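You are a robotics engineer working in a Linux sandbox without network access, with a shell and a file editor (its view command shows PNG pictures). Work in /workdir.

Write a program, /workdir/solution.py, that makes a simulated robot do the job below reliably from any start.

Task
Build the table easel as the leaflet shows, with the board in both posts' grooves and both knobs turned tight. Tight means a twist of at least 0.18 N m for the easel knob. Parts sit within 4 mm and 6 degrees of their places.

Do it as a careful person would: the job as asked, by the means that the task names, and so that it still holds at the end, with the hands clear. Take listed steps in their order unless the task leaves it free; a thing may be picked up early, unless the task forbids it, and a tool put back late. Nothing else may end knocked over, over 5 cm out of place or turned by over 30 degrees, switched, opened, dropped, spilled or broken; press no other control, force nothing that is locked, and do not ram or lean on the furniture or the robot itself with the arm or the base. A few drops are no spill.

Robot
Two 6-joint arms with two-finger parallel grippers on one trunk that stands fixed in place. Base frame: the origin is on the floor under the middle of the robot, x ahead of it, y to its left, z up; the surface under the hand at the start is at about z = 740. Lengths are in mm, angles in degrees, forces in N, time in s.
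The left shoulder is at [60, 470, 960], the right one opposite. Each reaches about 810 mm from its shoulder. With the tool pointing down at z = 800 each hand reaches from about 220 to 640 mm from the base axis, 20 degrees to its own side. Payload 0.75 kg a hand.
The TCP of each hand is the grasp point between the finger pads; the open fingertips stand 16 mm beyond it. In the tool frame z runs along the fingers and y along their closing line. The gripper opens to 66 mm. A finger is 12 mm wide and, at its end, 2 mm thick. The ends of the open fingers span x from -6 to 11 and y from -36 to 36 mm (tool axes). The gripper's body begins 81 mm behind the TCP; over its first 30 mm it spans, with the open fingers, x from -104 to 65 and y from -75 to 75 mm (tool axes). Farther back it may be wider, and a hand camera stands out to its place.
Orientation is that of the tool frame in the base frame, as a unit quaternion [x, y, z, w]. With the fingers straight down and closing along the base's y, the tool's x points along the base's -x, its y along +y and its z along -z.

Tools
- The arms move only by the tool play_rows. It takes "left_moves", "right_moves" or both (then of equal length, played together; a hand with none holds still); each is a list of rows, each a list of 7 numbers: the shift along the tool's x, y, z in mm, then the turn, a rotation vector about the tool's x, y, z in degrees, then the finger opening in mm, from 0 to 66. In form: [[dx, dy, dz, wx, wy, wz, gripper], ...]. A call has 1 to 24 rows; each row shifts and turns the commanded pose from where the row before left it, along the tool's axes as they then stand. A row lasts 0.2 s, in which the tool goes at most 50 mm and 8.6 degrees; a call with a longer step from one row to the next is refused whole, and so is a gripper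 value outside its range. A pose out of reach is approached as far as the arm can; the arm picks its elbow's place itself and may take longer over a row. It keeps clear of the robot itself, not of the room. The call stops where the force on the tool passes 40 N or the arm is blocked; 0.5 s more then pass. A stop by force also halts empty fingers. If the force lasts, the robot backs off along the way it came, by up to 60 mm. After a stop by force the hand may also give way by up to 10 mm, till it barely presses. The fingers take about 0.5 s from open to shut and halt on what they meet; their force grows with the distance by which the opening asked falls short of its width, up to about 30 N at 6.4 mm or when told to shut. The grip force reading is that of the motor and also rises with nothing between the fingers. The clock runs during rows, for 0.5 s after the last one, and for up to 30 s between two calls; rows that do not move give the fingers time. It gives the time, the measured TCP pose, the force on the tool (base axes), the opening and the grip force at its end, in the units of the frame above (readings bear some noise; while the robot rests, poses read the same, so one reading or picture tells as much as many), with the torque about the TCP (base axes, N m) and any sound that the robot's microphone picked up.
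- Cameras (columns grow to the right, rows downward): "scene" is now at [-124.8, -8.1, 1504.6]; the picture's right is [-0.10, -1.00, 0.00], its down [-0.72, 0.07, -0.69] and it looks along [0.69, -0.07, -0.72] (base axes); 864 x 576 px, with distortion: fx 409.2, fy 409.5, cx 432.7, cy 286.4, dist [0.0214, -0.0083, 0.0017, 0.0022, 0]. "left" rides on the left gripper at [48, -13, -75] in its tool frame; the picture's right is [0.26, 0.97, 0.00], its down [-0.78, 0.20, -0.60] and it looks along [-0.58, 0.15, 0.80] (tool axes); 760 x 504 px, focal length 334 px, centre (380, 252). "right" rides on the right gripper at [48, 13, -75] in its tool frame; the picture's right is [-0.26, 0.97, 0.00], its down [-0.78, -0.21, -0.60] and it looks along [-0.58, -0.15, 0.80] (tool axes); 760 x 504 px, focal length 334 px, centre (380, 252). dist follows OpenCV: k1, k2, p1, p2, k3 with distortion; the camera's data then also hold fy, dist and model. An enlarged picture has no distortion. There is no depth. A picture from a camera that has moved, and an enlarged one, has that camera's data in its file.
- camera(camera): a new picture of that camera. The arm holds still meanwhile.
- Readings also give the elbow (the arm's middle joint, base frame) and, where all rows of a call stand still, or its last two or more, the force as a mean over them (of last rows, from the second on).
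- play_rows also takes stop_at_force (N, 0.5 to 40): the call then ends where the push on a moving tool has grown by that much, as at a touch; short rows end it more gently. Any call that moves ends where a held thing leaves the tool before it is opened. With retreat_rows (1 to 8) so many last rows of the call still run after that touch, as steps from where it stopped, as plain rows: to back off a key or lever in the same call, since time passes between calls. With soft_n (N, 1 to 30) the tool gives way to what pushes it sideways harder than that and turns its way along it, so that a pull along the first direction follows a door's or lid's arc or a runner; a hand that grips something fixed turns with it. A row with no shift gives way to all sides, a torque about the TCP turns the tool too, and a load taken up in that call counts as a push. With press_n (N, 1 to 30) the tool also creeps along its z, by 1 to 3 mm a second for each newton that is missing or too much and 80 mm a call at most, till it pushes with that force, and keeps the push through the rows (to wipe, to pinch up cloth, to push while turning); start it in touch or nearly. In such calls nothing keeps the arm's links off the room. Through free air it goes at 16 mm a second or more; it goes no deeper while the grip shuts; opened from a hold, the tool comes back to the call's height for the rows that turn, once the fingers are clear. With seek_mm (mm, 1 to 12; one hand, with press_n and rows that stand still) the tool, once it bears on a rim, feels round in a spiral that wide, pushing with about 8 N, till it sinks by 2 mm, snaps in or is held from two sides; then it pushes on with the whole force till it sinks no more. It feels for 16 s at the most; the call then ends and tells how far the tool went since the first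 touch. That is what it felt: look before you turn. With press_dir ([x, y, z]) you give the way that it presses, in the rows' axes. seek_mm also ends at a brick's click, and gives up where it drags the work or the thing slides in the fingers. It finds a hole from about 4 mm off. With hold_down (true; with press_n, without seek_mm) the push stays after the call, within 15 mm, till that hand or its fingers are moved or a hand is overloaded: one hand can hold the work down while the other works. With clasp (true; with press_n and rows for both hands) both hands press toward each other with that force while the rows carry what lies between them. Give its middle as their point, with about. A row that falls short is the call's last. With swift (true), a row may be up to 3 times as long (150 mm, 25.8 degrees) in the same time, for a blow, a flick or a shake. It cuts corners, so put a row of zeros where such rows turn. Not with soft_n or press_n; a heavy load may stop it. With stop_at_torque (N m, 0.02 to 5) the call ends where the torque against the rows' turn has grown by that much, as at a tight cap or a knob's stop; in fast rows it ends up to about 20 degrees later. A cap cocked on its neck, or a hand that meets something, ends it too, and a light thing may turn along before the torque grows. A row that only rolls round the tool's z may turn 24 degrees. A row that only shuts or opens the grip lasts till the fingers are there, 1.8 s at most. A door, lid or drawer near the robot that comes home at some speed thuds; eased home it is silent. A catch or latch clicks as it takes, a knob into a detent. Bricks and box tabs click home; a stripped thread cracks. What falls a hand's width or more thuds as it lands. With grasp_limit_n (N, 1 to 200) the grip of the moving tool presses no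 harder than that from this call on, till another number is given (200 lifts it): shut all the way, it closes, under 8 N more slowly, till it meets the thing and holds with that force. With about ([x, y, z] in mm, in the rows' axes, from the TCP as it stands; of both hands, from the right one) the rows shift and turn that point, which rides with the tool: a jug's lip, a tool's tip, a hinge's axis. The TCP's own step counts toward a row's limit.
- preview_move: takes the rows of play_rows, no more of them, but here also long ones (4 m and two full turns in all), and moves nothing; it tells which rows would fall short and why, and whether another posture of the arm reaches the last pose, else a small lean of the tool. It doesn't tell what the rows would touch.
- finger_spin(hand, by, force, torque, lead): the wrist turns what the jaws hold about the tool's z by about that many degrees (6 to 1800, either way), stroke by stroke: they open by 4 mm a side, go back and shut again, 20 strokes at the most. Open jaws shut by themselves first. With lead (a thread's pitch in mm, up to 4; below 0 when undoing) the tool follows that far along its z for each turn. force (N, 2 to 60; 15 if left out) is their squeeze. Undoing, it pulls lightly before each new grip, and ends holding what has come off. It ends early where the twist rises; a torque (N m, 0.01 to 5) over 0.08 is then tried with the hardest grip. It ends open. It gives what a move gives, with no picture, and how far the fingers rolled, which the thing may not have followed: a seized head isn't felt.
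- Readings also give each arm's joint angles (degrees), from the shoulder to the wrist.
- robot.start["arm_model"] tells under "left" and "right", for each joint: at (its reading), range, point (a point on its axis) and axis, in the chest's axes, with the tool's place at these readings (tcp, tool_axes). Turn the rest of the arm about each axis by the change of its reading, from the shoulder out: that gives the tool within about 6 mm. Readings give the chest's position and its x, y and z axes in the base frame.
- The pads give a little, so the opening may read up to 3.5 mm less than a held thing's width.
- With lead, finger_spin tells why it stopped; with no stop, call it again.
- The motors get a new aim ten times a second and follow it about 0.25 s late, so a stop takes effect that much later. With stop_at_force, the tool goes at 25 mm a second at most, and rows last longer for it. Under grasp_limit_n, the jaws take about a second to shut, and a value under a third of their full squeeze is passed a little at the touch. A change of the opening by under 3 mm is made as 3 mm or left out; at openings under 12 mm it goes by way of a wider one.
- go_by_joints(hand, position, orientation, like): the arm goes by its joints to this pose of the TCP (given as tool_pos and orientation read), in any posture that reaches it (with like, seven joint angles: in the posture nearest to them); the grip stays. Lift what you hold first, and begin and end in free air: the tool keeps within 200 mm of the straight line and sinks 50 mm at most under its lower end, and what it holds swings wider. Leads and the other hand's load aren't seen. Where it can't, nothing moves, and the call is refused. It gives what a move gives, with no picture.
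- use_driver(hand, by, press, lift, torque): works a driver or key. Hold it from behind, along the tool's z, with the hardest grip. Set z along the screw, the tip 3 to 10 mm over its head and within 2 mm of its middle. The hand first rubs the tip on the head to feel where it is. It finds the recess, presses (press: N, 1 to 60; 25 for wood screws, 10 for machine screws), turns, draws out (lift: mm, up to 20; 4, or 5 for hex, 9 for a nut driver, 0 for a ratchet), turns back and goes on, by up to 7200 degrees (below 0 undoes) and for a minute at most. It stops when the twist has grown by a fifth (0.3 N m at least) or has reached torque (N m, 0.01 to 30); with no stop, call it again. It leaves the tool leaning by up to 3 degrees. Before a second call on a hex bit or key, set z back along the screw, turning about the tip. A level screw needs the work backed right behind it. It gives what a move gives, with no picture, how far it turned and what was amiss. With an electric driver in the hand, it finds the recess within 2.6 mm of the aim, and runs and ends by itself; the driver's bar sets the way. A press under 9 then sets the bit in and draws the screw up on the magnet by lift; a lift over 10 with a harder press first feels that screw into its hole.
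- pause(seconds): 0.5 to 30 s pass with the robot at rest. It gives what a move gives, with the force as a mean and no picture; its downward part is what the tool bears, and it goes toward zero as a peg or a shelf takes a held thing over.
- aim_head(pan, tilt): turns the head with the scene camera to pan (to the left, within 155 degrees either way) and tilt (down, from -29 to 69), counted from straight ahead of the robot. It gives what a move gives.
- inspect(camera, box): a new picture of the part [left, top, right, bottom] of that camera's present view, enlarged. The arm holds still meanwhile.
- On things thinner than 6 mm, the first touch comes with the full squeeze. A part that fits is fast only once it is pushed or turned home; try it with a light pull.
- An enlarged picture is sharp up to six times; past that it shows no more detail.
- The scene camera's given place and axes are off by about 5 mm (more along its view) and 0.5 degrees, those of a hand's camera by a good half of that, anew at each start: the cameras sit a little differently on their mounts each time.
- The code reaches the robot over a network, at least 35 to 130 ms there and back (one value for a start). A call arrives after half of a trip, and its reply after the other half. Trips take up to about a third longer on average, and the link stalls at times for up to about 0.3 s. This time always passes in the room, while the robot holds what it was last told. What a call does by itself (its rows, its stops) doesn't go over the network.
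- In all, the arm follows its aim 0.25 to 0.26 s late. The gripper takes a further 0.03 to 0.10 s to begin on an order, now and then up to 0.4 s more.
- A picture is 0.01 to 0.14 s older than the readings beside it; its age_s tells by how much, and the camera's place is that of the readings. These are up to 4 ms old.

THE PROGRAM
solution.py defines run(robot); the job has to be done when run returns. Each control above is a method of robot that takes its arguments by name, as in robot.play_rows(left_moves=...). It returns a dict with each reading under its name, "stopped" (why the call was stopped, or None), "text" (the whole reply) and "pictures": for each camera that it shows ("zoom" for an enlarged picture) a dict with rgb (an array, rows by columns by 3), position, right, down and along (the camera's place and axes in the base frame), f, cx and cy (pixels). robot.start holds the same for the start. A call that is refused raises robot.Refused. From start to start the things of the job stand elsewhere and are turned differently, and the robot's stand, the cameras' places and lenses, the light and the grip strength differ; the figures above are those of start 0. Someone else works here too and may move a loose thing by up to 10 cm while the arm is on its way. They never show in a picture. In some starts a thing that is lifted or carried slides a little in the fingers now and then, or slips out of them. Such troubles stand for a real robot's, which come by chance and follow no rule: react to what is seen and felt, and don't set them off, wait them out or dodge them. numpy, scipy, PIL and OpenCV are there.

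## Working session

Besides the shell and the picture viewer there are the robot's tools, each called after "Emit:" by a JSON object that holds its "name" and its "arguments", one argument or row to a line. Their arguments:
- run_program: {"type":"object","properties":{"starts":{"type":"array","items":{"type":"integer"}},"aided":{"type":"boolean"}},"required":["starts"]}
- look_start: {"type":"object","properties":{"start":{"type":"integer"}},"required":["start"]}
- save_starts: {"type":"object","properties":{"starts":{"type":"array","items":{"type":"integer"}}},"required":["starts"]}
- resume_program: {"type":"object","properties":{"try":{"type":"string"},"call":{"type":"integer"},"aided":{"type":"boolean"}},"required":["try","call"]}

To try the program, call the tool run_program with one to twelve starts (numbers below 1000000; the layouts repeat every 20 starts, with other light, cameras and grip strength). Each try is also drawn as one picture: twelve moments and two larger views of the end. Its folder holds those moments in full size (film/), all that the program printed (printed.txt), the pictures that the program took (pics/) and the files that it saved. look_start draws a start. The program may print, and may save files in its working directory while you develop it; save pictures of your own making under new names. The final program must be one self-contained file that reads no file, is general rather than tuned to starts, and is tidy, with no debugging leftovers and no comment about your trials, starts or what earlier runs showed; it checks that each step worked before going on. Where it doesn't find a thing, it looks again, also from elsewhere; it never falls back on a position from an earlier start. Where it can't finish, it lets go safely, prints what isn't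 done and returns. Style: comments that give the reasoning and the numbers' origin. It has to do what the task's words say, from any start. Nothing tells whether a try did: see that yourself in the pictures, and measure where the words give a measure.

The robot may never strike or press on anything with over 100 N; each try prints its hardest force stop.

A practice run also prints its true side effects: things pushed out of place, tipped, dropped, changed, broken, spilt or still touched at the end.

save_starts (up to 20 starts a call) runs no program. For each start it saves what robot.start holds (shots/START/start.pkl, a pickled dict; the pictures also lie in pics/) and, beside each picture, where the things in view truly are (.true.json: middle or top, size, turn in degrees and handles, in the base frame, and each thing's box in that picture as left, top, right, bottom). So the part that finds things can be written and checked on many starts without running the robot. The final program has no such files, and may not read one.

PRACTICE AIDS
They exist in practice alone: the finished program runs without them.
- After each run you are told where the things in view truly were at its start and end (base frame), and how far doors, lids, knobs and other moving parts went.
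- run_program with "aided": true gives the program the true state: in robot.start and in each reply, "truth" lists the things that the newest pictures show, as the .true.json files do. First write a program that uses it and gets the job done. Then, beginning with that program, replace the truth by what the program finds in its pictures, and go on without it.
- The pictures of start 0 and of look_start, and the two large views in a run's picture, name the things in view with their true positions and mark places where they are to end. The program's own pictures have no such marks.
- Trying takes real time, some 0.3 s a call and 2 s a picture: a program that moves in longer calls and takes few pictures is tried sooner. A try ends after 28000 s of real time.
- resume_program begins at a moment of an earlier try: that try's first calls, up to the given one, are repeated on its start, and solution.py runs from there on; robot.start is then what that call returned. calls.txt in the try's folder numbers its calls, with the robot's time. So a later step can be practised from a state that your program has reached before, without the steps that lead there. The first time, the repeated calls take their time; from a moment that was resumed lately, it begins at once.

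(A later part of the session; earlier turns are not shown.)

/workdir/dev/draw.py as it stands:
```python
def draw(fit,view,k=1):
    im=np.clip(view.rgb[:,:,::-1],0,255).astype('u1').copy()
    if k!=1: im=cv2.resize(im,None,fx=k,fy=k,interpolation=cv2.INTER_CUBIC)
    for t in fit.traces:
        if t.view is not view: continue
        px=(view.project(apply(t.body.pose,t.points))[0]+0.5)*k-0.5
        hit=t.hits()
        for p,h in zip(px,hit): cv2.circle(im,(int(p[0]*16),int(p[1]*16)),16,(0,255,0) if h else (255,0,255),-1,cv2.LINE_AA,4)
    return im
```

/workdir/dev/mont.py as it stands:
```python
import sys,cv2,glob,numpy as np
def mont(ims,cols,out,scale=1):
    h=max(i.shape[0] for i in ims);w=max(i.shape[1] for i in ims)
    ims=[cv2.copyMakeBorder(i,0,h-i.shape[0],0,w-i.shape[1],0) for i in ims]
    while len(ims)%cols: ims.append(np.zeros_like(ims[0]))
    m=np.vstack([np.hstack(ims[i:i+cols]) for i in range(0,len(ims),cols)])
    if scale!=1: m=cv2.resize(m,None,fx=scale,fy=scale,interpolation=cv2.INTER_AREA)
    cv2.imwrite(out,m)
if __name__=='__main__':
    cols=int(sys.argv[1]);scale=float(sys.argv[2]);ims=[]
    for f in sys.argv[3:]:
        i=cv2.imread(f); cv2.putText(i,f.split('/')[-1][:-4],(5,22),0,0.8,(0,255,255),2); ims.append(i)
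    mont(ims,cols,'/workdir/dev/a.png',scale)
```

```bash
cd /workdir && cat src/70_plan.py
```

```text
# ---------------------------------------------------------------------------
# Planning: room to move, ways between postures, and the choice of hand and grasp.
# ---------------------------------------------------------------------------

STANDOFF = 40.0     # from here the fingers go straight in
HOVER = 14.0        # a part is first held this far over the rim that it is to enter
TIGHT = 1.0         # the least clearance that a plan may have
# A square foot has 0.5 mm of play in its hole, less than the arm can be aimed to. Tilted, its lowest corner dips
# into the hole from 3 mm off, is drawn into the hole's corner, and stays there while the part is set upright.
# Each step: mm along the diagonal past the hole's corner, mm over the rim, share of the tilt.
CORNER_FIRST = ((-5, 5, 1), (-5, 2, 1), (-5, -2.8, 1), (5, -2.8, 1), (5, -5, 0.55), (5, -7.5, 0.2), (2, -12, 0))
FEET = dict(post=(11, 11, 0), fork=(17, 6, 0))
# The table, and the robot's own platform, which ends 115 mm ahead of the shoulders.
FURNITURE = Body("furniture", block_shape(cuboid((150, 900), (-900, 900), (TABLE - 60, TABLE)),
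                                          cuboid((-300, 175), (-620, 620), (TABLE, 836))))
WALL_SHAPE = block_shape(cuboid((0, 300), (-700, 700), (TABLE, TABLE + 290)))


def clearance(movers, obstacles, enough=30.0):
    """The least distance between two lists of (shape, pose), or `enough` if that is less."""
    least = enough
    for shape, where in movers:
        centre = apply(where, shape.middle)
        for other, there in obstacles:
            if np.linalg.norm(centre - apply(there, other.middle)) > shape.radius + other.radius + least:
                continue
            relative = inverse(there) @ where
            for a, b, t in ((shape, other, relative), (other, shape, inverse(relative))):
                points, near = apply(t, a.skin), apply(t, a.middle)
                for solid in b.solids:
                    if solid.distance(near) < a.radius + least:
                        least = min(least, solid.distance(points).min())
    return least


def placed(bodies):
    return [(body.shape, body.pose) for body in bodies]


def hand_at(arm, tool, opening):
    return [(arm.tool.shape, tool)] + [(f.shape, tool @ shift(0, s * opening / 2)) for f, s in zip(arm.fingers, (-1, 1))]


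def limbs_at(arm, q):
    return [(limb.shape, where) for limb, where in zip(arm.limbs, arm.limb_poses(q))]


def strain(q):
    """What speaks against a posture: a straight elbow or wrist, where small moves take large turns,
    and joints near their stops."""
    to_stop = np.minimum(q - JOINT_LOW, JOINT_HIGH - q).min()
    return 12 * ramp(q[2], 50, 20) ** 2 + 14 * ramp(abs(q[4]), 28, 6) ** 2 + 6 * ramp(to_stop, 20, 3) + abs(q[3]) / 45


def pinches(kind):
    """Where a part may be gripped: (point, closing axis, width, what speaks against it), in its own axes."""
    if kind == "fork":
        return ([((0, 0, z), X, 34, abs(z - 46) / 5) for z in (38, 46, 54)]
                + [((0, 0, z), Y, 12, 1 + abs(z - 42) / 5) for z in (34, 42)])
    if kind == "post":      # near the middle its weight twists it least; the top is for a hand from above
        return [((0, 0, z), axis, 22, (z - 95) / 25 + against)
                for z in (100, 112, 124, 136, 148, 160) for axis, against in ((Y, 0), (X, 1))]
    if kind == "rail":
        return [((x, 0, 0), axis, width, abs(x) / 6) for x in (-15, 0, 15) for axis, width in ((Y, 24), (Z, 12))]
    if kind == "roll":
        return [((0, 0, z), t[:3, 0], 42, abs(z) / 4) for z in (-12, 0, 12) for t in turns(Z, 24)[:12]]
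    if kind == "cup":
        return [((0, 0, z), t[:3, 0], 44, abs(z - 38) / 8) for z in (38, 44) for t in turns(Z, 16)[:8]]
    if kind == "knob":      # the pads lie on two lobes each
        return [((0, 0, 13), t[:3, 1], 30, 0) for t in turns(Z, 6)[:3]]


class Grasp:
    """The tool's pose in a part's frame, with the fingers closing along `axis` on `point`."""

    def __init__(self, point, axis, approach, width, cost=0.0, spare=14):
        self.local = frame(approach, np.cross(axis, approach), point) @ shift(*-PINCH)
        self.point, self.axis, self.width, self.cost = np.array(point, float), axis, width, cost
        self.opening, self.standoff, self.extra_rise = min(width + spare, 66), STANDOFF, 0

    def holds(self, opening):
        """The pads give by 3.5 mm at most."""
        return opening > max(1.0, self.width - 4.5)

    def approach(self, where):
        """The tool's poses from the standoff to the grasp on a part at this pose."""
        return [where @ self.local @ shift(0, 0, -back) for back in (self.standoff, STANDOFF / 2, 0)]


class Scoop(Grasp):
    """The board lies on ribs, and the hand is too wide to take it level. So the hand, wide open and sloping
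    as little as it can, slides its lower finger under a long edge. That finger lifts the edge as it closes."""
    BITE = 18.0       # of the board between the fingers: at a slope of 30 degrees that fills the gap under it

    def __init__(self, edge, offset, skew, side, slope):
        inward = turn(Y, skew)[:3, :3] @ (-edge * Z)
        self.rim = np.array([offset, 0, edge * BOARD_HEIGHT / 2])
        super().__init__(self.rim + inward * (self.BITE - FINGER_TIP + PINCH[2]), side * Y, inward, 4,
                         abs(offset) / 6 + abs(skew) / 10 + (slope - 22) / 1.5, spare=62)
        self.edge, self.slope = edge, slope
        self.extra_rise = BOARD_HEIGHT * np.sin(np.radians(slope)) - self.opening / 2

    def approach(self, where):
        """Down to the floor before the edge, and in under it."""
        out, rim = where[:3, 2] * self.edge, apply(where, self.rim)
        tool = turn(np.cross(out, Z), self.slope, rim) @ where @ self.local
        # The board is 4 mm thick, and at the bite the finger's face has fallen back by 1.5 mm.
        under = shift(0, 0, -1.5) @ tool @ shift(0, np.sign(tool[2, 1]) * (self.opening / 2 + 1.5))
        before = shift(*(self.BITE + 8) * out) @ under
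        return [shift(0, 0, STANDOFF) @ before, before, under]


def grasps(kind, where):
    """The grasps with the fingers closing about level, and not from below, on a part at this pose.
    On a thin part they are raised till the fingertips keep 1.5 mm off the floor."""
    if kind == "board":
        return [Scoop(*choice) for choice in
                itertools.product((-1, 1), range(-28, 29, 14), range(-45, 46, 9), (-1, 1), (24, 27, 30, 33, 37))]
    found = []
    up = where[2, :3]
    floor = (SHAPES[kind].corners @ up).min()
    for point, axis, width, cost in pinches(kind):
        if abs(axis @ up) < 0.14:
            steepest = -unit(up - axis * (axis @ up))
            for tilt, side in itertools.product(range(-90, 91, 5 if kind == "fork" else 10), (-1, 1)):
                approach = turn(axis, tilt)[:3, :3] @ steepest
                below = (FINGER_TIP - PINCH[2]) * np.cos(np.radians(tilt)) + 5 * abs(np.sin(np.radians(tilt)))
                lift = max(0, floor + 1.5 + below - up @ point)
                found.append(Grasp(point + lift * up, side * axis, approach, width, cost + lift / 3 + abs(tilt) / 40,
                                   12 if kind == "fork" else 14))
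                # A post taken end-on reaches deep into the hand, which has to start from beyond it.
                x, _, z = apply(inverse(found[-1].local), SHAPES[kind].skin).T
                found[-1].standoff = max(STANDOFF, FINGER_TIP + 12 - z[np.abs(x - PINCH[0]) < 22].min(initial=0))
    return found


def knob_grasps(where):
    """From straight above with the tool's own axis on the knob's, so that the wrist can spin it."""
    found = [Grasp((*(t[:2, 0] * PINCH[0]), 13), -t[:3, 1], -Z, 30) for t in turns(Z, 6)] if where[2, 2] > 0.9 else []
    for grasp in found:
        grasp.standoff = 28     # over the rail the arms have little height to spare
    return found


class Goal:
    """A place for a part: its pose in `parent`, how far it slides in from above, the points that go in first,
    the turns that leave it the same, and the goals `under` it. `part` is what has been put there."""

    def __init__(self, title, kind, parent, local, depth, tips=((0, 0, 0),), alike=(np.eye(4),), under=()):
        self.title, self.kind, self.parent, self.local = title, kind, parent, local
        self.depth, self.alike, self.under = depth, alike, under
        self.tips = np.array(tips, float)
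        self.hover = depth + (STUD_LENGTH + 8 if kind == "board" else HOVER)     # the board comes in over the studs
        self.part = None

    def supports(self):
        return [goal.part for goal in self.under] or [self.parent]

    def met_by(self, part):
        """The task allows 4 mm and 6 degrees; a quarter of that is kept for what the pictures get wrong."""
        return (part.name == self.kind and np.linalg.norm(self.miss(part.pose), axis=1).max() < 3
                and gap(part.pose, self.nearest(part.pose))[1] < 4.5)

    def poses(self):
        place = self.parent.pose @ self.local
        return [place @ same for same in self.alike]

    def nearest(self, where):
        """The pose here that is most like `where`; a round part keeps its spin."""
        end = max(self.poses(), key=lambda end: np.sum(end[:3, :3] * where[:3, :3]))
        return end @ turn(Z, rotvec(inverse(end) @ where)[2]) if self.kind in ("roll", "cup", "knob") else end

    def marks(self):
        """Where the tips belong."""
        return apply(self.parent.pose @ self.local, self.tips)

    def tips_of(self, where):
        """Where they are on a part at this pose."""
        return apply(where @ inverse(self.nearest(where)), self.marks())

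    def miss(self, where):
        return self.tips_of(where) - self.marks()


Plan = namedtuple("Plan", "cost arm part grasp start goal end arrival")


class Planner:
    def __init__(self, room):
        self.room = room

    def obstacles(self, arm, without=()):
        """Beyond the trays stands the leaflet, 265 mm high; a wall there keeps the hands off it."""
        far = max((corners(tray)[:, 0].max() for tray in self.room.all("tray")), default=WORK_AREA[1][0] - 150)
        wall = (WALL_SHAPE, shift(far + 15))
        others = [body for other in self.room.arms if other is not arm for body in other.bodies]
        return [wall] + placed(body for body in self.room.things + others + [FURNITURE] if body not in without)

    def way(self, arm, goal):
        """Postures through which the arm gets to `goal` by its joints. Where it can't go straight, it is
        raised at the shoulder or folded at the elbow on the way; failing that, detours are drawn by lot.
        The way keeps 22 mm from everything, but near its ends only as much as they have."""
        obstacles = self.obstacles(arm, [arm.held])

        def room_at(q):
            tool = arm.model(q)
            load = [(arm.held.shape, tool @ arm.held.local)] if arm.held else []
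            return clearance(hand_at(arm, tool, arm.opening) + limbs_at(arm, q) + load, obstacles, 22)

        ends = [(arm.tool.pose, room_at(arm.q)), (arm.model(goal), room_at(goal))]
        known = {}

        def free(a, b, slack):
            count = int(np.abs(b - a) @ (10, 10, 8, 5, 6, 3) / 22) + 2     # mm that the hand goes for a degree
            for share in sorted(np.arange(1, count + 1) / count, key=lambda s: abs(s - 0.5)):
                q = a + (b - a) * share
                needed = min([22] + [room - 1.5 + 0.25 * max(0, gap(arm.model(q), tool)[0] - slack) for tool, room in ends])
                if q.tobytes() not in known:
                    known[q.tobytes()] = room_at(q) if np.all((q > JOINT_LOW) & (q < JOINT_HIGH)) else -np.inf
                if known[q.tobytes()] < needed:
                    return False
            return True

        def escapes(q):
            """Straight up, and straight back along the fingers and then up."""
            tool = arm.model(q)
            runs = [[shift(0, 0, 70) @ tool], [shift(0, 0, 15) @ tool @ shift(0, 0, -60)]]
            return [[]] + [run for run in (arm.trace(run, q) for run in runs) if run]

        lifts = [size * np.array(way) for size in (7, 14, 24, 36) for way in ((0, -1, 0, 0, 1, 0), (0, -1.3, 0.8, 0, 0.5, 0))]
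        lot = np.random.default_rng(0)
        detours = []
        for out, back in itertools.product(escapes(arm.q), escapes(goal)):
            a, b = [arm.q, *out][-1], [goal, *back][-1]
            middles = [[]] + [vias for lift in lifts for vias in ([a + lift], [b + lift], [a + lift, b + lift])]
            middles += [[a + u, (a + b) / 2 + lifts[-1] + lot.normal(0, (15, 10, 15, 30, 25, 30)), b + v]
                        for u, v in lot.choice(lifts, (8, 2))]
            detours += [[arm.q, *out, *vias, *back, goal] for vias in middles]
        detours.sort(key=lambda path: np.abs(np.diff(path, axis=0)).sum() + 25 * len(path))
        for paths in (detours[:60], detours[60:]):
            for slack, path in itertools.product((25, 120), paths):
                if all(free(a, b, slack) for a, b in zip(path, path[1:])):
                    return path[1:]
        raise Trouble(f"no free way for the {arm.hand} arm")

    def reach(self, arm, tools):
        """The least strain with which the arm goes through these poses, and its posture at the first."""
        best = (np.inf, None)
        for q in arm.postures(tools[0], 4):
            path = arm.trace(tools, q, 4)
            if path and np.abs(np.diff(path, axis=0)).max() < 45:
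                best = min(best, (max(map(strain, path)), q), key=lambda b: b[0])
        return best

    def room_for(self, arm, q, tools, opening, obstacles):
        """Clearance of the hand on a run of poses. The fingertips are well known and may come nearer."""
        least = np.inf
        for tool, q in zip(tools, arm.trace(tools, q)):
            hand = hand_at(arm, tool, opening)
            least = min(least, clearance(hand[:1] + limbs_at(arm, q), obstacles, 14) - 4, clearance(hand[1:], obstacles, 8) + 2)
            if least < TIGHT - 3:
                break
        return least

    def unseen(self, arm, tool, points):
        """The share of these points that lie outside the picture of the hand's camera."""
        x, y, z = apply(inverse(tool @ arm.camera.local), points).T
        return np.mean((np.abs(x) > 1.05 * z) | (np.abs(y) > 0.7 * z))

    def setting(self, tool, goal, grasp):
        """The tool's poses from over the goal down to it and back off it."""
        return [shift(0, 0, goal.hover) @ tool, shift(0, 0, goal.depth / 2) @ tool, tool,
                tool @ shift(0, 0, -grasp.standoff / 2), tool @ shift(0, 0, -grasp.standoff)]

    def retreat(self, arm, far):
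        """The roomiest way to back the open fingers off what they held: along them, rising more or less."""
        here, obstacles, options = arm.tool.pose, self.obstacles(arm), []
        for back, up in itertools.product((far, 0.6 * far, 0.25 * far), (0, 12, 25, 45)):
            tools = [shift(0, 0, up * share) @ here @ shift(0, 0, -back * share) for share in (0.3, 0.6, 1)]
            if back + up >= 0.6 * far and arm.trace(tools, arm.q, 2):
                least = np.mean([self.room_for(arm, arm.q, [tool], arm.opening, obstacles) for tool in tools])
                options.append((min(least, 5) + (back - up / 3) / 15, tools[-1]))
        return max(options, key=lambda option: option[0], default=(0, here))[1]

    def leaning(self, arm, goal, signs, tilt):
        """The tool's poses that bring a square foot into its hole by one corner, and that corner in the tool's axes."""
        rim = shift(0, 0, goal.depth) @ goal.nearest(arm.held.pose)
        corner, out = apply(rim, np.multiply(FEET[goal.kind], signs)), rim[:3, :3] @ unit(signs)
        upright = rim @ inverse(arm.held.local)
        return ([shift(*along * out + up * Z) @ turn(np.cross(Z, out), share * tilt, corner) @ upright
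                 for along, up, share in CORNER_FIRST], apply(inverse(upright), corner))

    def leanings(self, arm, goal):
        """The corners and tilts that the arm has reach and room for, the easiest first."""
        found, obstacles = [], self.obstacles(arm, [arm.held])
        for signs in itertools.product((-1, 1), (-1, 1), [0]) if goal.kind in FEET else ():
            for tilt in (20, 14):
                tools = self.leaning(arm, goal, signs, tilt)[0]
                path = arm.trace(tools, arm.q, 3)
                if path and self.room_for(arm, arm.q, tools, arm.opening, obstacles) > TIGHT:
                    found.append((max(map(strain, path)) + np.abs(path[0] - arm.q).max() / 8 - tilt, signs, tilt))
                    break
        return [choice[1:] for choice in sorted(found)]

    def transfer(self, part, start, rise, goal, options=None):
        """The best plan to take a part from the pose `start`, out of which it has to rise so far, to a goal.
        If it is in a hand already, only its pose at the goal is left to choose."""
        plans = []
        holder = self.room.holder(part)

        def taking(grasp):
            tools = grasp.approach(start)
            return tools + [shift(0, 0, rise + grasp.extra_rise) @ tools[-1]]

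        for arm in [holder] if holder else self.room.arms:
            tried = {}      # on a round part many grasps and turns come to the same pose of the hand
            for grasp in [arm.grasp] if holder else grasps(part.name, start) if options is None else options:
                cost, q = (0, arm.q) if holder else self.reach(arm, taking(grasp))
                for end in goal.poses() if q is not None else ():
                    tool = end @ grasp.local
                    if tool[2, 2] < 0.1 + 0.3 * bool(holder):
                        key = (tool.round(1) + 0).tobytes()
                        if key not in tried:
                            more, there = self.reach(arm, self.setting(tool, goal, grasp))
                            tried[key] = more + 4 * self.unseen(arm, tool, goal.marks()), there
                        more, there = tried[key]
                        if there is not None:
                            plans.append(Plan(grasp.cost + cost + more, arm, part, grasp, q, goal, end, there))
        best, known = None, {}
        needed = TIGHT - 3 * bool(holder)       # once the part is in the hand, the margins may be used up
        for plan in sorted(plans, key=lambda plan: plan.cost):
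            if best and plan.cost >= best.cost:
                break
            arm, grasp = plan.arm, plan.grasp
            obstacles = self.obstacles(arm, [part])
            if (arm, grasp) not in known:
                own = clearance(hand_at(arm, grasp.local, grasp.opening), [(part.shape, np.eye(4))])
                known[arm, grasp] = np.inf if holder else (own > 2.5) * self.room_for(
                    arm, plan.start, taking(grasp), grasp.opening, obstacles)
            least = known[arm, grasp]
            if least > needed:
                tools = self.setting(plan.end @ grasp.local, goal, grasp)
                least = min(least, self.room_for(arm, plan.arrival, tools, grasp.opening, obstacles))
            plan = plan._replace(cost=plan.cost + 6 * ramp(least, 8, TIGHT) ** 2)
            if least > needed and (best is None or plan.cost < best.cost):
                best = plan
        return best

    def wall_run(self, arm, wall, path, within):
        """The tool's poses that hold a wall of the base along its path, after and before one 40 mm off it.
        The hand leans to keep its wrist `within` so many mm of the shoulder: freely along the wall, since
        the pads pivot on it, and a little across it, since they taper."""
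        along, across = np.radians(list(itertools.product(range(-50, 51, 2), range(-10, 11, 2)))).T
        leaning = unit(np.outer(np.tan(along), np.cross(wall.axis, Z)) + np.outer(np.tan(across), wall.axis) - Z)
        tools = []
        for where in path:
            spot, ways = apply(where, wall.point), leaning @ where[:3, :3].T
            far = np.linalg.norm(spot - (WRIST_TO_TCP + PINCH[2]) * ways - shoulder(arm.side), axis=1) - within
            way = ways[np.argmin(np.maximum(far, 0) ** 2 + (60 * along) ** 2 + (150 * across) ** 2)]
            tools.append(frame(way, np.cross(where[:3, :3] @ wall.axis, way), spot) @ shift(*-PINCH))
        return [tools[0] @ shift(0, 0, -STANDOFF), *tools, tools[-1] @ shift(0, 0, -STANDOFF)]

    def drag(self, base, path):
        """For each arm a grasp on the wall between a cup's recess and the base's edge, and its poses and
        postures along the path; None if the hands can't both follow it."""
        pairs = []
        for sides in ((-1, 1), (1, -1)):
            choices = [[], []]
            for arm, side, options in zip(self.room.arms, sides, choices):
                obstacles = self.obstacles(arm, [base])
                walls = (((side * 114.5, CUP_Y, -8), X, 21), ((side * CUP_X, -80.5, -8), Y, 11))
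                for (point, axis, width), flip, within in itertools.product(walls, (-1, 1), (575, 540, 480)):
                    wall = Grasp(point, flip * axis, -Z, width)
                    tools = self.wall_run(arm, wall, path, within)
                    cost, q = self.reach(arm, tools)
                    if q is not None and self.room_for(arm, q, tools, wall.opening, obstacles) > TIGHT:
                        options.append((cost + 4 * max(1 + tool[2, 2] for tool in tools), wall, tools, arm.trace(tools, q)))
            pairs += itertools.product(*choices)
        best = (np.inf, None)
        for pair in sorted(pairs, key=lambda pair: pair[0][0] + pair[1][0]):
            cost, least = pair[0][0] + pair[1][0], 30
            for k in range(0, len(path) + 2, 2):
                if least > 8 and cost + (30 - least) / 4 < best[0]:
                    least = clearance(*(hand_at(arm, tools[k], wall.opening) + limbs_at(arm, postures[k])
                                        for arm, (_, wall, tools, postures) in zip(self.room.arms, pair)), least)
            if least > 8 and cost + (30 - least) / 4 < best[0]:
                best = (cost + (30 - least) / 4, [option[1:] for option in pair])
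        if best[1]:
            note("drag", round(best[0], 1), [(o[0].point, o[2][0].round(), o[2][-1].round(), round(max(angle_between(t[:3, 2], -Z) for t in o[1]))) for o in best[1]])
        return best[1]
```

```bash
cd /workdir && cat src/80_skills.py
```

```text
# ---------------------------------------------------------------------------
# Skills: taking a part, setting it into its place, and moving the base.
# ---------------------------------------------------------------------------

GRIP_FORCE = dict(roll=16, cup=9)      # paper and thin plastic; all else takes the full squeeze
PUSH_FORCE = dict(post=8, fork=8, rail=6, knob=4, board=4, roll=3, cup=3)


class Hands:
    def __init__(self, room):
        self.room, self.planner = room, Planner(room)

    # -- through free air

    def go(self, arm, q):
        for via in self.planner.way(arm, q):
            arm.jump(via)

    def go_to(self, arm, tool, near):
        q = arm.posture(tool, near, 1.0)
        if q is None:
            raise Trouble(f"the {arm.hand} arm doesn't reach")
        self.go(arm, q)

    def home(self, arm):
        """Beside the table's corner, clear of the other arm and of the scene camera's view."""
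        return arm.postures(frame(-Z, -X, (250, 520 * arm.side, 1050)))[0]

    def park(self, arm):
        if np.abs(arm.q - self.home(arm)).max() > 8:
            self.go(arm, self.home(arm))

    def calibrate(self, arm):
        """Looks at the things on the table with the wrist bent and rolled in several ways, from so high
        that the readings' errors do no harm."""
        target = middle(self.room.all("base")[0]) + (0, 120 * arm.side, 0)
        for tilt, swing, roll in ((0, 0, 0), (35, -50, 0), (35, 20, 60), (25, 70, -60)):
            rotation = turn(Z, -35 * arm.side + swing * arm.side) @ turn(Y, -tilt) @ frame(-Z, -X) @ turn(Z, roll)
            sight = (rotation @ arm.camera.local)[:3, 2]
            tool = shift(*target - 220 * unit(sight * (1, 1, 0)) * (1 + sight[2])) @ shift(0, 0, 210) @ rotation
            found = arm.postures(tool, 5)
            if found:
                self.go(arm, min(found, key=strain))
                self.room.look([arm])

    def look_around(self):
        """What the head doesn't see may lie behind something. The hands' cameras look from above it all."""
        room = self.room
        for arm in room.arms:
            for x, y, swing in ((330, 90, -60), (480, 170, -50), (330, 330, 0), (520, 380, 0), (400, 560, 40)):
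                found = arm.postures(shift(x, y * arm.side, 1080) @ turn(Z, swing * arm.side) @ turn(Y, -25) @ frame(-Z, -X), 5)
                if found and room.missing() and not arm.held:
                    self.go(arm, min(found, key=strain))
                    view = room.hand_view(arm)
                    room.complete(view, lambda points: view)
            self.park(arm)

    # -- taking

    def pick(self, plan, rise):
        arm, part, grasp = plan.arm, plan.part, plan.grasp
        arm.set_grip(grasp.opening)
        self.go_to(arm, grasp.approach(part.pose)[0], plan.start)
        part.loosen((2, 2, 0.5), (0.3, 0.3, 1.5))
        for step in (1, 2):
            self.room.look([arm], [corners(part)], [part])
            tools = grasp.approach(part.pose)
            arm.move(tools[step], pace=4, free=step == 1)
        if not isinstance(grasp, Scoop):
            arm.settle(tools[2], [PINCH], 1.3, 2)
        note("at grasp", difference(arm.tool.pose, tools[2]))
        self.close(arm, grasp, part)
        if isinstance(grasp, Scoop):
            part.pose = arm.tool.pose @ inverse(grasp.local)
        arm.origin = part.pose, rise + grasp.extra_rise, arm.q
        part.attach(arm.tool)
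        part.allow((0.4, 0.3, 0.4), (0.5, 0.5, 0.5), grasp.point)
        part.guesses, arm.held, arm.grasp = [], part, grasp
        arm.move(shift(0, 0, rise + grasp.extra_rise) @ arm.tool.pose, free=False)
        self.check_hold(arm, [corners(part)], 1.5)
        note("lifted", arm.opening, difference(part.local, inverse(grasp.local), grasp.point))

    def close(self, arm, grasp, part):
        arm.set_grip(0, GRIP_FORCE.get(part.name, 200))
        note("closed", arm.opening, grasp.width)
        if not grasp.holds(arm.opening) or arm.opening > grasp.width + 8:
            raise Trouble(f"the fingers didn't close on the {part.name}")

    def check_hold(self, arm, spots, slide, *wanted):
        """Looks how the part lies in the fingers. They keep it centred and square between them,
        but along the pads it may have slid by some `slide` mm, and swung."""
        part, grasp = arm.held, arm.grasp
        if not grasp.holds(arm.opening):
            raise Trouble(f"the {part.name} has left the fingers")
        point, axis = apply(part.local, grasp.point), part.local[:3, :3] @ grasp.axis
        part.local = shift(0, -point[1]) @ turn(np.cross(axis, Y), angle_between(axis, Y), point) @ part.local
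        part.loosen(slide * np.array([1, 0.3, 1]), slide * np.array([0.4, 2, 2 if part.name == "knob" else 0.2]))
        self.room.look([arm], spots, [part, *wanted])

    # -- setting in

    def carry(self, arm, goal):
        """To above the goal, in the best way for the part as it now lies in the hand."""
        arm.grasp.local = inverse(arm.held.local)
        plan = self.planner.transfer(arm.held, None, 0, goal)
        if not plan:
            raise Trouble(f"the {arm.hand} hand can't bring the {arm.held.name} there as it holds it")
        self.go_to(arm, shift(0, 0, goal.hover) @ plan.end @ arm.grasp.local, plan.arrival)

    def tool_for(self, arm, goal, height):
        """The tool's pose that holds the part so high over its place."""
        return shift(0, 0, height) @ goal.nearest(arm.held.pose) @ inverse(arm.held.local)

    def tips(self, arm, goal):
        """The held part's tips in the tool's axes."""
        return apply(inverse(arm.tool.pose), goal.tips_of(arm.held.pose))

    def watch(self, arm, goal, slide):
        spot = np.r_[goal.tips_of(arm.held.pose), goal.marks() + goal.depth * Z]
        self.check_hold(arm, [spot], slide, *goal.supports())
        note("   seen", goal.miss(arm.held.pose).ravel(), difference(arm.held.pose, goal.nearest(arm.held.pose))[3:])

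    def height(self, arm, goal):
        return goal.miss(arm.held.pose)[:, 2].max()

    def go_over(self, arm, goal, height, free=False):
        arm.move(self.tool_for(arm, goal, height), point=self.tips(arm, goal).mean(0), pace=4, free=free)

    def press(self, arm, goal, shake):
        arm.press(self.tips(arm, goal).mean(0), np.linspace(0, PUSH_FORCE[goal.kind], 20 if shake else 10), shake)
        note("   pressed", goal.miss(arm.held.pose).ravel())

    def lean_in(self, arm, goal, signs, tilt):
        tools, corner = self.planner.leaning(arm, goal, signs, tilt)
        arm.move(tools[0], point=corner, pace=5)
        self.watch(arm, goal, 0.5)
        tools, corner = self.planner.leaning(arm, goal, signs, tilt)
        arm.settle(tools[1], [corner], 1.2, 3)
        note("   leaning", goal.nearest(arm.held.pose)[:2, :3] @ signs, tilt, apply(arm.tool.pose, corner) - apply(tools[1], corner))
        arm.move(*tools[2:], point=corner, pace=2, free=False)

    def drop_in(self, arm, goal, aside):
        """Lines the tips up just over the rim and lowers them."""
        self.go_over(arm, goal, goal.depth + 6, True)
        self.watch(arm, goal, 0.5)
        tips = self.tips(arm, goal)
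        arm.settle(shift(*aside) @ self.tool_for(arm, goal, goal.depth + 2.5), tips, 0.65, 6)
        note("   settled", goal.miss(arm.held.pose).ravel())
        if goal.depth:
            arm.nudge(shift(*aside) @ self.tool_for(arm, goal, goal.depth - 3), tips, free=False)

    def enter(self, arm, goal):
        """Gets the part started in its place. The arm is too soft to slide it about on the rim,
        so where it lands there it is lifted and lined up anew, in one way or the other by turns."""
        self.watch(arm, goal, 1.5)
        self.carry_on(arm, goal)
        leanings = self.planner.leanings(arm, goal)
        for attempt in range(10):
            if leanings and attempt % 3 < 2:
                self.lean_in(arm, goal, *leanings[attempt // 2 % len(leanings)])
            else:       # from the fourth try on the aim wanders, in case the pictures mislead
                self.drop_in(arm, goal, turn(Z, 137 * attempt)[:3, 0] * 0.25 * max(0, attempt - 2))
            note("   pushed", attempt, goal.miss(arm.held.pose).ravel())
            if not goal.depth:
                return
            if goal.depth - 5 < self.height(arm, goal) < goal.depth + 0.5:
                self.press(arm, goal, 0)
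            if self.height(arm, goal) < goal.depth - 3:
                self.watch(arm, goal, 0.7)
                if self.height(arm, goal) < goal.depth - 3 and np.abs(goal.miss(arm.held.pose)[:, :2]).max() < 3:
                    return
            arm.move(shift(0, 0, goal.depth + 9 - goal.miss(arm.held.pose)[:, 2].min()) @ arm.tool.pose, pace=4, free=False)
            self.watch(arm, goal, 1)
        raise Trouble(f"the {arm.held.name} doesn't go in")

    def carry_on(self, arm, goal):
        """If the part has swung in the fingers on its way, the hand needs other room than was planned."""
        distance, angle = gap(self.tool_for(arm, goal, goal.hover), arm.tool.pose)
        if distance > 12 or angle > 4:
            self.carry(arm, goal)
            self.watch(arm, goal, 1)
        if goal.kind == "board":        # it has 2.6 mm to spare on either side between the studs
            arm.settle(self.tool_for(arm, goal, goal.hover - 3), self.tips(arm, goal), 1.2, 4)

    def slide_home(self, arm, goal):
        """In short pushes, so that a jam builds up little force: the arm gives a mm for each 0.75 N.
        What sticks is pressed and shaken."""
        stalls = 0
        while stalls < 4 and (height := self.height(arm, goal)) > 1.2 + 0.4 * stalls:
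            if stalls % 2:
                self.press(arm, goal, stalls)
            else:
                self.go_over(arm, goal, max(height - 22, 0) - 3)
                note("   slid", goal.miss(arm.held.pose).ravel())
            if height - self.height(arm, goal) < 2:
                stalls += 1
                self.watch(arm, goal, 1)
            elif goal.depth > 50:
                stalls = 0
                self.watch(arm, goal, 0.7)

    def open(self, arm):
        arm.relax()
        arm.set_grip(arm.grasp.opening)
        arm.held = None

    def let_go(self, arm, goal):
        part = arm.held
        self.open(arm)
        part.attach(self.room.all("base")[0])
        part.guesses = [part.local]
        part.pose = goal.nearest(part.pose)
        part.allow(0.25, 0.3, apply(inverse(part.pose), goal.marks().mean(0)))
        part.loosen(0.8, 1.2)
        arm.move(self.planner.retreat(arm, arm.grasp.standoff), pace=5, free=False)
        self.room.look([arm], [corners(part)], [part])
        part.guesses = []
        note("END", part.name, goal.miss(part.pose).ravel(), difference(part.pose, goal.nearest(part.pose))[3:])

    def put_back(self, arm):
        """Lays the part down as it lay when it was gripped."""
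        part, (where, rise, near) = arm.held, arm.origin
        tool = where @ inverse(part.local)
        self.go_to(arm, shift(0, 0, rise) @ tool, near)
        arm.move(tool, pace=4, free=False)
        self.open(arm)
        self.room.lay(part)
        part.loosen((2, 2, 1), (1, 1, 2))
        arm.move(self.planner.retreat(arm, arm.grasp.standoff), pace=5, free=False)

    # -- moving the base

    def drag(self, base, path):
        """Slides the base along a path, held at its two ends, as far as one grasp allows."""
        arms = self.room.arms
        while not (plan := self.planner.drag(base, path)):
            path = path[:len(path) * 2 // 3]
            if len(path) < 2:
                raise Trouble("the hands can't both reach the base")
        walls, runs, postures = zip(*plan)
        for arm, wall, (first, *_) in zip(arms, walls, postures):
            arm.set_grip(wall.opening)
            self.go(arm, first)
        base.loosen((2, 2, 0), (0, 0, 1))
        self.room.look(arms, [corners(base)], [base])
        if gap(base.pose, path[0])[0] > 6:
            raise Trouble("the base has moved")
        for arm, tools in zip(arms, runs):
            arm.move(base.pose @ inverse(path[0]) @ tools[1], pace=5, free=False)
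        try:
            for arm, wall in zip(arms, walls):
                self.close(arm, wall, base)
            self.pull(base, path, walls, [tools[1:-1] for tools in runs])
        finally:
            for arm, wall in zip(arms, walls):
                arm.relax()
                arm.set_grip(wall.opening)
            for arm in arms:
                arm.move(arm.tool.pose @ shift(0, 0, -STANDOFF), free=False)
            base.loosen((3, 3, 0), (0, 0, 2))
        self.room.look(arms, [corners(base)], [base])
        note("base", base.pose[:2, 3], heading(base.pose[:3, 0]), "wanted", path[-1][:2, 3], heading(path[-1][:3, 0]))

    def pull(self, base, path, walls, runs):
        """The soft joints trail under the base's friction, so each hand adds a level force that grows with
        what the base trailed, up to 8 N, and takes 1.5 N of its weight."""
        arms = self.room.arms

        def pads():
            return np.array([apply(arm.tool.pose, PINCH) for arm in arms])

        holds, forces = apply(inverse(base.pose), pads()), np.zeros((2, 3))
        for k in [*range(1, len(path)), len(path) - 1]:
            spots, moves = apply(path[k], holds), {}
            for arm, tools, spot, force in zip(arms, runs, spots, forces):
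                q = arm.posture(pose(tools[k][:3, :3], spot) @ shift(*-PINCH), arm.q)
                if q is None:
                    raise Trouble("the hands can't both reach the base")
                aim = arm.aim_for(q, q - arm.q) + arm.lead(q, force + 1.5 * Z)
                moves[arm.hand + "_moves"] = arm.rows(np.linspace(arm.aim, aim, 7)[1:])
            reply = self.room.robot.play_rows(**moves)
            for arm in arms:
                arm.read(reply)
                arm.aim = None if reply["stopped"] else arm.aim
            if not all(wall.holds(arm.opening) for arm, wall in zip(arms, walls)):
                return
            swung = turn(Z, heading(pads()[1] - pads()[0]) - heading(holds[1] - holds[0]))
            base.pose = shift(*(pads().mean(0) - apply(swung, holds.mean(0)))[:2], BASE_TOP) @ swung
            forces = 0.9 * forces + 0.2 * (spots - apply(base.pose, holds))
            forces /= np.maximum(1, np.linalg.norm(forces, axis=1, keepdims=True) / 8)
            note("   dragged", k, (pads() - spots).ravel().round(), forces[:, :2].ravel().round(1), *[np.round(reply[h + "_wrist_force"]) for h in SIDE], arms[0].opening, arms[1].opening)
            if reply["stopped"]:
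                return
```

```bash
cd /workdir && cat src/90_job.py dev/logger.py dev/brief.py dev/lib.py
```

```text
# ---------------------------------------------------------------------------
# The job, in the leaflet's order.
# ---------------------------------------------------------------------------

class PostTops:
    """A frame midway between the two posts' tops, with x toward the right one. The posts have some play
    in their sockets, and board and rail have to meet them where they stand."""

    def __init__(self, goals):
        self.goals = goals

    @property
    def pose(self):
        left, right = (apply(goal.part.pose if goal.part else goal.poses()[0], (0, 0, POST_LENGTH)) for goal in self.goals)
        return frame(Z, right - left, (left + right) / 2)


class Builder:
    def __init__(self, robot):
        self.room = Room(robot)
        self.hands = Hands(self.room)
        self.planner = self.hands.planner
        self.goals, self.current = [], None

    @property
    def base(self):
        return self.room.all("base")[0]

    def prepare(self):
        room = self.room
        for arm in room.arms:
            room.fit_camera(arm)
            arm.jump(self.hands.home(arm))
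        room.face_table()
        room.take_stock()
        if room.missing():
            raise Trouble(f"not found: {room.missing()}")
        for arm in room.arms:
            self.hands.calibrate(arm)
            self.hands.park(arm)

    def list_goals(self):
        """Of each pair the place that is harder to reach from the parts' tray comes first."""
        base, sides = self.base, dict(left=-1, right=1)
        forks = [Goal(f"{side} fork", "fork", base, shift(sides[side] * FORK_X, FORK_Y, -SLOT_DEPTH) @ turn(Z, 90),
                      SLOT_DEPTH, alike=turns(Z, 2)) for side in ("right", "left")]
        roll = Goal("paper roll", "roll", base, shift(0, FORK_Y, NOTCH_FLOOR + 5 - SLOT_DEPTH) @ turn(Y, 90), 18,
                    [(0, 0, -FORK_X), (0, 0, FORK_X)], [a @ b for a in turns(Z, 12) for b in turns(X, 2)], forks)
        posts = [Goal(f"{side} post", "post", base, shift(s * POST_X, 0, -SOCKET_DEPTH) @ turn(Z, 90 + 90 * s),
                      SOCKET_DEPTH) for side, s in sides.items()]
        tops, groove = PostTops(posts), POST_LENGTH - SOCKET_DEPTH
        board = Goal("board", "board", tops, shift(0, 0, BOARD_HEIGHT / 2 - groove), groove,
                     [(s * BOARD_WIDTH / 2, 0, -BOARD_HEIGHT / 2) for s in (-1, 1)],
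                     [a @ b for a in turns(Z, 2) for b in turns(X, 2)], posts)
        rail = Goal("rail", "rail", tops, shift(0, 0, RAIL_THICKNESS / 2), STUD_LENGTH,
                    [(s * POST_X, 0, -RAIL_THICKNESS / 2) for s in (-1, 1)],
                    [a @ b for a in turns(Z, 2) for b in turns(X, 2)], posts)
        knobs = [Goal(f"{side} knob", "knob", tops, shift(s * POST_X, 0, RAIL_THICKNESS), STUD_LENGTH - RAIL_THICKNESS,
                      alike=turns(Z, 12), under=posts) for side, s in sides.items()]
        cups = [Goal(f"{side} cup", "cup", base, shift(sides[side] * CUP_X, CUP_Y, -RECESS_DEPTH), RECESS_DEPTH,
                     alike=turns(Z, 16)) for side in ("right", "left")]
        self.goals = [*forks, roll, *posts, board, rail, *knobs, *cups]

    # -- the base

    def base_path(self):
        """Both studs are in reach of a hand from above only if the base lies across, near the table's edge.
        It is turned midway between the trays, by a quarter turn or so at a time, with its corners on the table."""
        right, left = sorted((corners(tray)[:, 1] for tray in self.room.all("tray")), key=np.mean)
        between, spare = (right.max() + left.min()) / 2, max(0, (left.min() - right.max()) / 2 - 138)
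        place = shift(self.room.near_edge() + 80, np.clip(0, between - spare, between + spare), BASE_TOP) @ turn(Z, -90)
        distance, angle = gap(place, self.base.pose)
        if distance < 22 and angle < 8:
            return None
        marks = [self.base.pose]
        if angle > 25:
            now = heading(self.base.pose[:3, 0])
            rest = wrap(-90 - now)
            pivot = shift(max(self.room.near_edge() + 128, 375), between, BASE_TOP)
            marks += [pivot @ turn(Z, now), pivot @ turn(Z, now + (rest if angle < 110 else rest / 2))]
        if angle < 110:
            marks.append(place)
        path = marks[:1]
        for a, b in zip(marks, marks[1:]):
            count = int(np.dot(gap(a, b), (1, 1.7)) / 16) + 1      # a recess goes 1.7 mm for each degree
            path += [blend(a, b, k / count) for k in range(1, count + 1)]
        return path

    def place_base(self):
        for _ in range(5):
            path = self.base_path()
            if path is None:
                return
            self.hands.drag(self.base, path)
            self.survey()

    # -- the parts

    def survey(self):
        """Clears the view, finds what has moved, and notes which places are filled."""
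        for arm in self.room.arms:
            self.hands.park(arm)
        self.room.review()
        if self.room.missing():
            self.hands.look_around()
        for goal in self.goals:
            if goal.part not in self.room.things or not goal.met_by(goal.part):
                goal.part = next((part for part in self.loose(goal.kind)
                                  if goal.met_by(part) and not self.room.holder(part)), None)
                if goal.part:
                    goal.part.attach(self.base)
        checkpoint(self)

    def loose(self, kind):
        return [part for part in self.room.all(kind) if all(part is not goal.part for goal in self.goals)]

    def sunk(self, part):
        """How deep a part is in one of the places for its kind, whichever way it is turned there."""
        misses = [(goal, goal.miss(part.pose)) for goal in self.goals if goal.kind == part.name]
        return max([0] + [goal.depth - miss[:, 2].min() for goal, miss in misses if np.abs(miss[:, :2]).max() < 6])

    def rise(self, part):
        """How far a part has to be lifted to be free."""
        return max(30, self.sunk(part) + HOVER)

    def stations(self, goal):
        """Places where a part can be put down to be taken anew, by the other hand or from another side."""
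        if goal.kind == "post":
            return [Goal("socket", "post", self.base, goal.local @ spin, goal.depth) for spin in turns(Z, 4)[1:]]
        if goal.kind == "fork":
            return [other for other in self.goals if other.kind == "fork" and other is not goal and not other.part]
        if goal.kind == "knob":
            return [Goal("rail's top", "knob", goal.parent, shift(x, 0, RAIL_THICKNESS), 0, alike=turns(Z, 12),
                         under=goal.under) for x in (-70, -45, -20)]
        return []

    def plan(self, goal):
        loose = self.loose(goal.kind)

        def last_leg(part, start, rise):
            return self.planner.transfer(part, start, rise, goal, knob_grasps(start) if goal.kind == "knob" else None)

        plans = [plan for plan in (last_leg(part, part.pose, self.rise(part)) for part in loose) if plan]
        for station in self.stations(goal) if not plans else ():
            for part in loose:
                first = self.planner.transfer(part, part.pose, self.rise(part), station)
                second = first and last_leg(part, first.end, max(30, station.depth + HOVER))
                if second:
                    plans.append(first._replace(cost=first.cost + second.cost))
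        if not plans:
            raise Trouble(f"no hand can bring a {goal.kind} to its place")
        plan = min(plans, key=lambda plan: plan.cost)
        note("PLAN", goal.title, "->", plan.goal.title, round(plan.cost, 1), plan.arm.hand, plan.grasp.point, plan.start.round(), plan.arrival.round())
        return plan

    def advance(self, goal):
        """One transfer toward filling a place; a part that is still in a hand is taken on to where it was bound."""
        hands = self.hands
        if not any(arm.held for arm in self.room.arms):
            self.current = self.plan(goal)
            hands.pick(self.current, self.rise(self.current.part))
        arm, place = self.current.arm, self.current.goal
        hands.carry(arm, place)
        if place.kind == "knob" and place is goal:
            return experiment_knob(self, arm, place)
        hands.enter(arm, place)
        hands.slide_home(arm, place)
        hands.let_go(arm, place)

    def recover(self, keep):
        """Frees the hands after a step went wrong. A part that is still held is lifted clear, and kept or put back."""
        for arm in self.room.arms:
            part = arm.held
            arm.jump(arm.q)
            if part:
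                arm.set_grip(0, GRIP_FORCE.get(part.name, 200))
            if part and arm.grasp.holds(arm.opening):
                if self.sunk(part) > -HOVER:
                    arm.move(shift(0, 0, self.rise(part)) @ arm.tool.pose, free=False)
                if not keep:
                    self.hands.put_back(arm)
            elif part or arm.grip == 0:
                if part:        # it may have dropped into its place, or back to where it lay
                    self.room.lay(part)
                    part.guesses = [self.current.goal.nearest(part.pose), arm.origin[0]]
                arm.held = None
                arm.set_grip(self.current.grasp.opening)
                arm.move(self.planner.retreat(arm, self.current.grasp.standoff), free=False)

    def build(self):
        if not self.goals:
            self.prepare()
            self.list_goals()
            self.place_base()
        failures = dict.fromkeys(self.goals, 0)
        while goal := next((goal for goal in self.goals if not goal.part and failures[goal] < 5), None):
            try:
                failures[goal] += 0.5
                self.advance(goal)
            except Trouble as trouble:
                note("TROUBLE", goal.title, trouble)
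                failures[goal] += 0.5
                self.recover(failures[goal] % 2 >= 1 and failures[goal] < 4)
            self.survey()


def run(robot):
    Builder(robot).build()

# ---- development only: record every call ----
import pickle as _pk, sys as _sys, time as _tm, base64 as _b64, traceback as _tb
np.set_printoptions(precision=2,suppress=True,linewidth=220,legacy='1.25')
class _Rec:
    def __init__(s,robot):
        s._r=robot; s.Refused=robot.Refused; s.start=robot.start; s._f=open('log.pkl','wb'); s.n=_N0; s._put('start',{},robot.start)
    def _put(s,n,k,r):
        if isinstance(r,dict): r={**r,'pictures':{c:{a:b for a,b in p.items() if a!='rgb'} for c,p in r.get('pictures',{}).items()}}
        _pk.dump((n,k,r),s._f); s._f.flush()
    def __getattr__(s,n):
        def call(**k):
            s.n+=1
            try: r=getattr(s._r,n)(**k)
            except s.Refused as e:
                s.n-=1; note('REFUSED',n,str(e)[:200]); raise
            s._put(n,k,r)
            if r.get('stopped'): note('STOPPED',n,r['stopped'])
            if 'sound' in r and r['sound']: note('SOUND',r['sound'])
            return r
        return call
_vi=View.__init__; _fi=Fit.__init__
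def _v(s,picture,carrier,offset=np.eye(4),balance=(1,1,1)):
    _vi(s,picture,carrier,offset,balance); s._d=(int(np.asarray(picture['rgb'])[::8,::8].sum()),{a:b for a,b in picture.items() if a!='rgb'},offset,balance)
def _f(s,views,subjects,free,others=()):
    s._d=(list(views),list(subjects),list(others),[b.doubt for b in free]); _fi(s,views,subjects,free,others)
View.__init__=_v; Fit.__init__=_f; _ff=None
def trace_fit(fit,tag=''):
    global _ff
    _ff=_ff or open('fits.pkl','wb'); views,subjects,others,doubts=fit._d
    B=list(dict.fromkeys(x for b in subjects+others+fit.free+[v.carrier for v in views] for x in b.lineage())); ix=lambda l:[B.index(b) for b in l]
    _pk.dump(dict(n=_rec.n,tag=tag,views=[(*v._d,B.index(v.carrier)) for v in views],subjects=ix(subjects),others=ix(others),free=ix(fit.free),doubts=doubts,starts=fit.starts,
        bodies=[(b.name,float(b.shape.middle[1] if b.name=='finger' else -b.shape.solids[3].middle[1]) if b.name in('finger','tool') else 0,b.local,B.index(b.parent) if b.parent else None,b.pivot) for b in B]),_ff); _ff.flush()
    note('      fit',tag,' '.join('%s %.2f'%(b.name,fit.firmness(b)) for b in dict.fromkeys(t.body for t in fit.traces) if fit.lengths([b])[1]>20 and fit.firmness(b)<0.65),'|',*[fit.moved(b) for b in fit.free if b.name in('tool','head')])
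def checkpoint(B):
    R=B.room; T=R.things; ix=lambda t:T.index(t) if t in T else None
    d=dict(n=_rec.n,things=[(t.name,t.local if t.parent in T else t.pose,ix(t.parent),t.play,t.pivot) for t in T],head=R.head.local,goals=[ix(g.part) for g in B.goals],
           arms=[{k:getattr(a,k) for k in('errors','covariance','trails','balance','grip','aim','q')}|dict(cam=a.camera.local) for a in R.arms])
    _pk.dump(d,open('ck%03d.pkl'%_rec.n,'wb')); note('CHECKPOINT')
def restore(robot):
    B=Builder(robot); R=B.room; d=_pk.loads(_b64.b64decode(_CK)); R.head.local=d['head']
    for a,s in zip(R.arms,d['arms']):
        a.camera.local=s.pop('cam'); a.__dict__.update(s); a.update_bodies()
    R.things=[Body(n,SHAPES[n],l) for n,l,*_ in d['things']]
    for t,(n,l,p,play,pivot) in zip(R.things,d['things']): t.parent=None if p is None else R.things[p]; t.play=t.doubt=play; t.pivot=pivot
    R.face_table(); B.list_goals()
    for g,k in zip(B.goals,d['goals']): g.part=None if k is None else R.things[k]
    return B
_run=run
def run(robot):
    global _out,_rec,note
    _rec=_Rec(robot); _out=open('notes.txt','w'); t0=_tm.time()
    def note(*a): print('[%d]'%_rec.n,*a,file=_out,flush=True)
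    try:
        if 'experiment' in globals(): experiment(restore(_rec) if _CK else Builder(_rec))
        elif _CK: restore(_rec).build()
        else: _run(_rec)
    except Exception as e:
        note(_tb.format_exc()); print('CRASH',repr(e)[:200])
    finally: print('calls %d wall %.0f s'%(_rec.n,_tm.time()-t0))
"""brief.py RUNDIR... : one line per transfer"""
import sys,re
for d in sys.argv[1:]:
    print('==',d); out=''
    for l in open(f'/workdir/runs/{d}/notes.txt'):
        m=re.match(r'\[(\d+)\]\s+(\S+)\s*(.*)',l)
        if not m: out+='\n'+l.rstrip()[:150] if ('Error' in l or 'Trouble' in l or ', in ' in l) else ''; continue
        n,k,rest=m.groups(); V=[[float(x) for x in g.split()] for g in re.findall(r'\[([-\d.\se+]+)\]',rest)]
        if k=='PLAN': out+='\n[%s] %s:'%(n,rest.split('[')[0].strip())
        elif k=='leaning': out+=' L'
        elif k=='settled': out+=' S'
        elif k in('pushed',): out+='%.0f'%max(V[0][2::3])
        elif k=='pressed': out+=' p%.0f'%max(V[0][2::3])
        elif k=='slid': out+=' s%.0f'%max(V[0][2::3])
        elif k=='END': out+=' END %s %.0f°'%(np.round(V[0],1).tolist() if 0 else '%.1f/%.1f'%(max(abs(x) for i,x in enumerate(V[0]) if i%3!=2),max(V[0][2::3])),max(map(abs,V[1])))
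        elif k=='refind': out+=' {%s %s}'%tuple(rest.split()[:2])
        elif k in('TROUBLE','STOPPED','SOUND','lost','found','TIGHT','spun'): out+=' <%s %s %s>'%(n,k,rest[:130])
        elif k=='base': out+='\n[%s] base %s'%(n,re.sub(r'(\.\d)\d+',r'\1',rest))
    print(out.strip())
import glob, json, pickle, sys, os
import numpy as np, cv2
np.set_printoptions(precision=2,suppress=True,linewidth=200)
for _f in sorted(glob.glob('/workdir/src/[0-9]*.py')): exec(compile(open(_f).read(),_f,'exec'))
sys.path.insert(0,'/workdir/dev')
from mont import mont
def loadpic(p):
    c=json.load(open(p+'.json')); c['rgb']=cv2.imread(p+'.png')[:,:,::-1]; return c
exec(open('/workdir/dev/draw.py').read())
def truth_bodies(i,things=None):
    T=things or json.load(open(f'/workdir/shots/{i}/pics/000_scene.true.json'))['things']; out=[]
    ry=[t['yaw'] for t in T if t['name']=='paper roll'][0]
    for t in T:
        n=t['name'].split()[-1]
        if n not in SHAPES: continue
        sh=SHAPES[n]; mid=(sh.corners.min(0)+sh.corners.max(0))/2
        if n=='tray': t={**t,'yaw':t['yaw']+90,'centre':[*t['centre'][:2],748]}
        yaw=t['yaw']; R={'fork':turn(X,-90),'board':turn(X,-90),'roll':turn(Y,90),'post':turn(Y,90)@turn(Z,180)}.get(n,np.eye(4))
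        if n=='post': yaw=ry
        out.append(Body(n,SHAPES[n],shift(*t['centre'])@turn(Z,yaw)@R@shift(*-mid)))
    return out
def rundir(n=None):
    return sorted(glob.glob('/workdir/runs/*'))[-1] if n is None else glob.glob('/workdir/runs/%03d_*'%int(n))[0]
def readlog(d):
    f=open(glob.glob(d+'/**/log.pkl',recursive=True)[0],'rb'); L=[]
    while True:
        try: L.append(pickle.load(f))
        except EOFError: return L
def callpic(d,k): return loadpic(glob.glob(d+'/pics/%03d_*.png'%k)[0][:-4])
```

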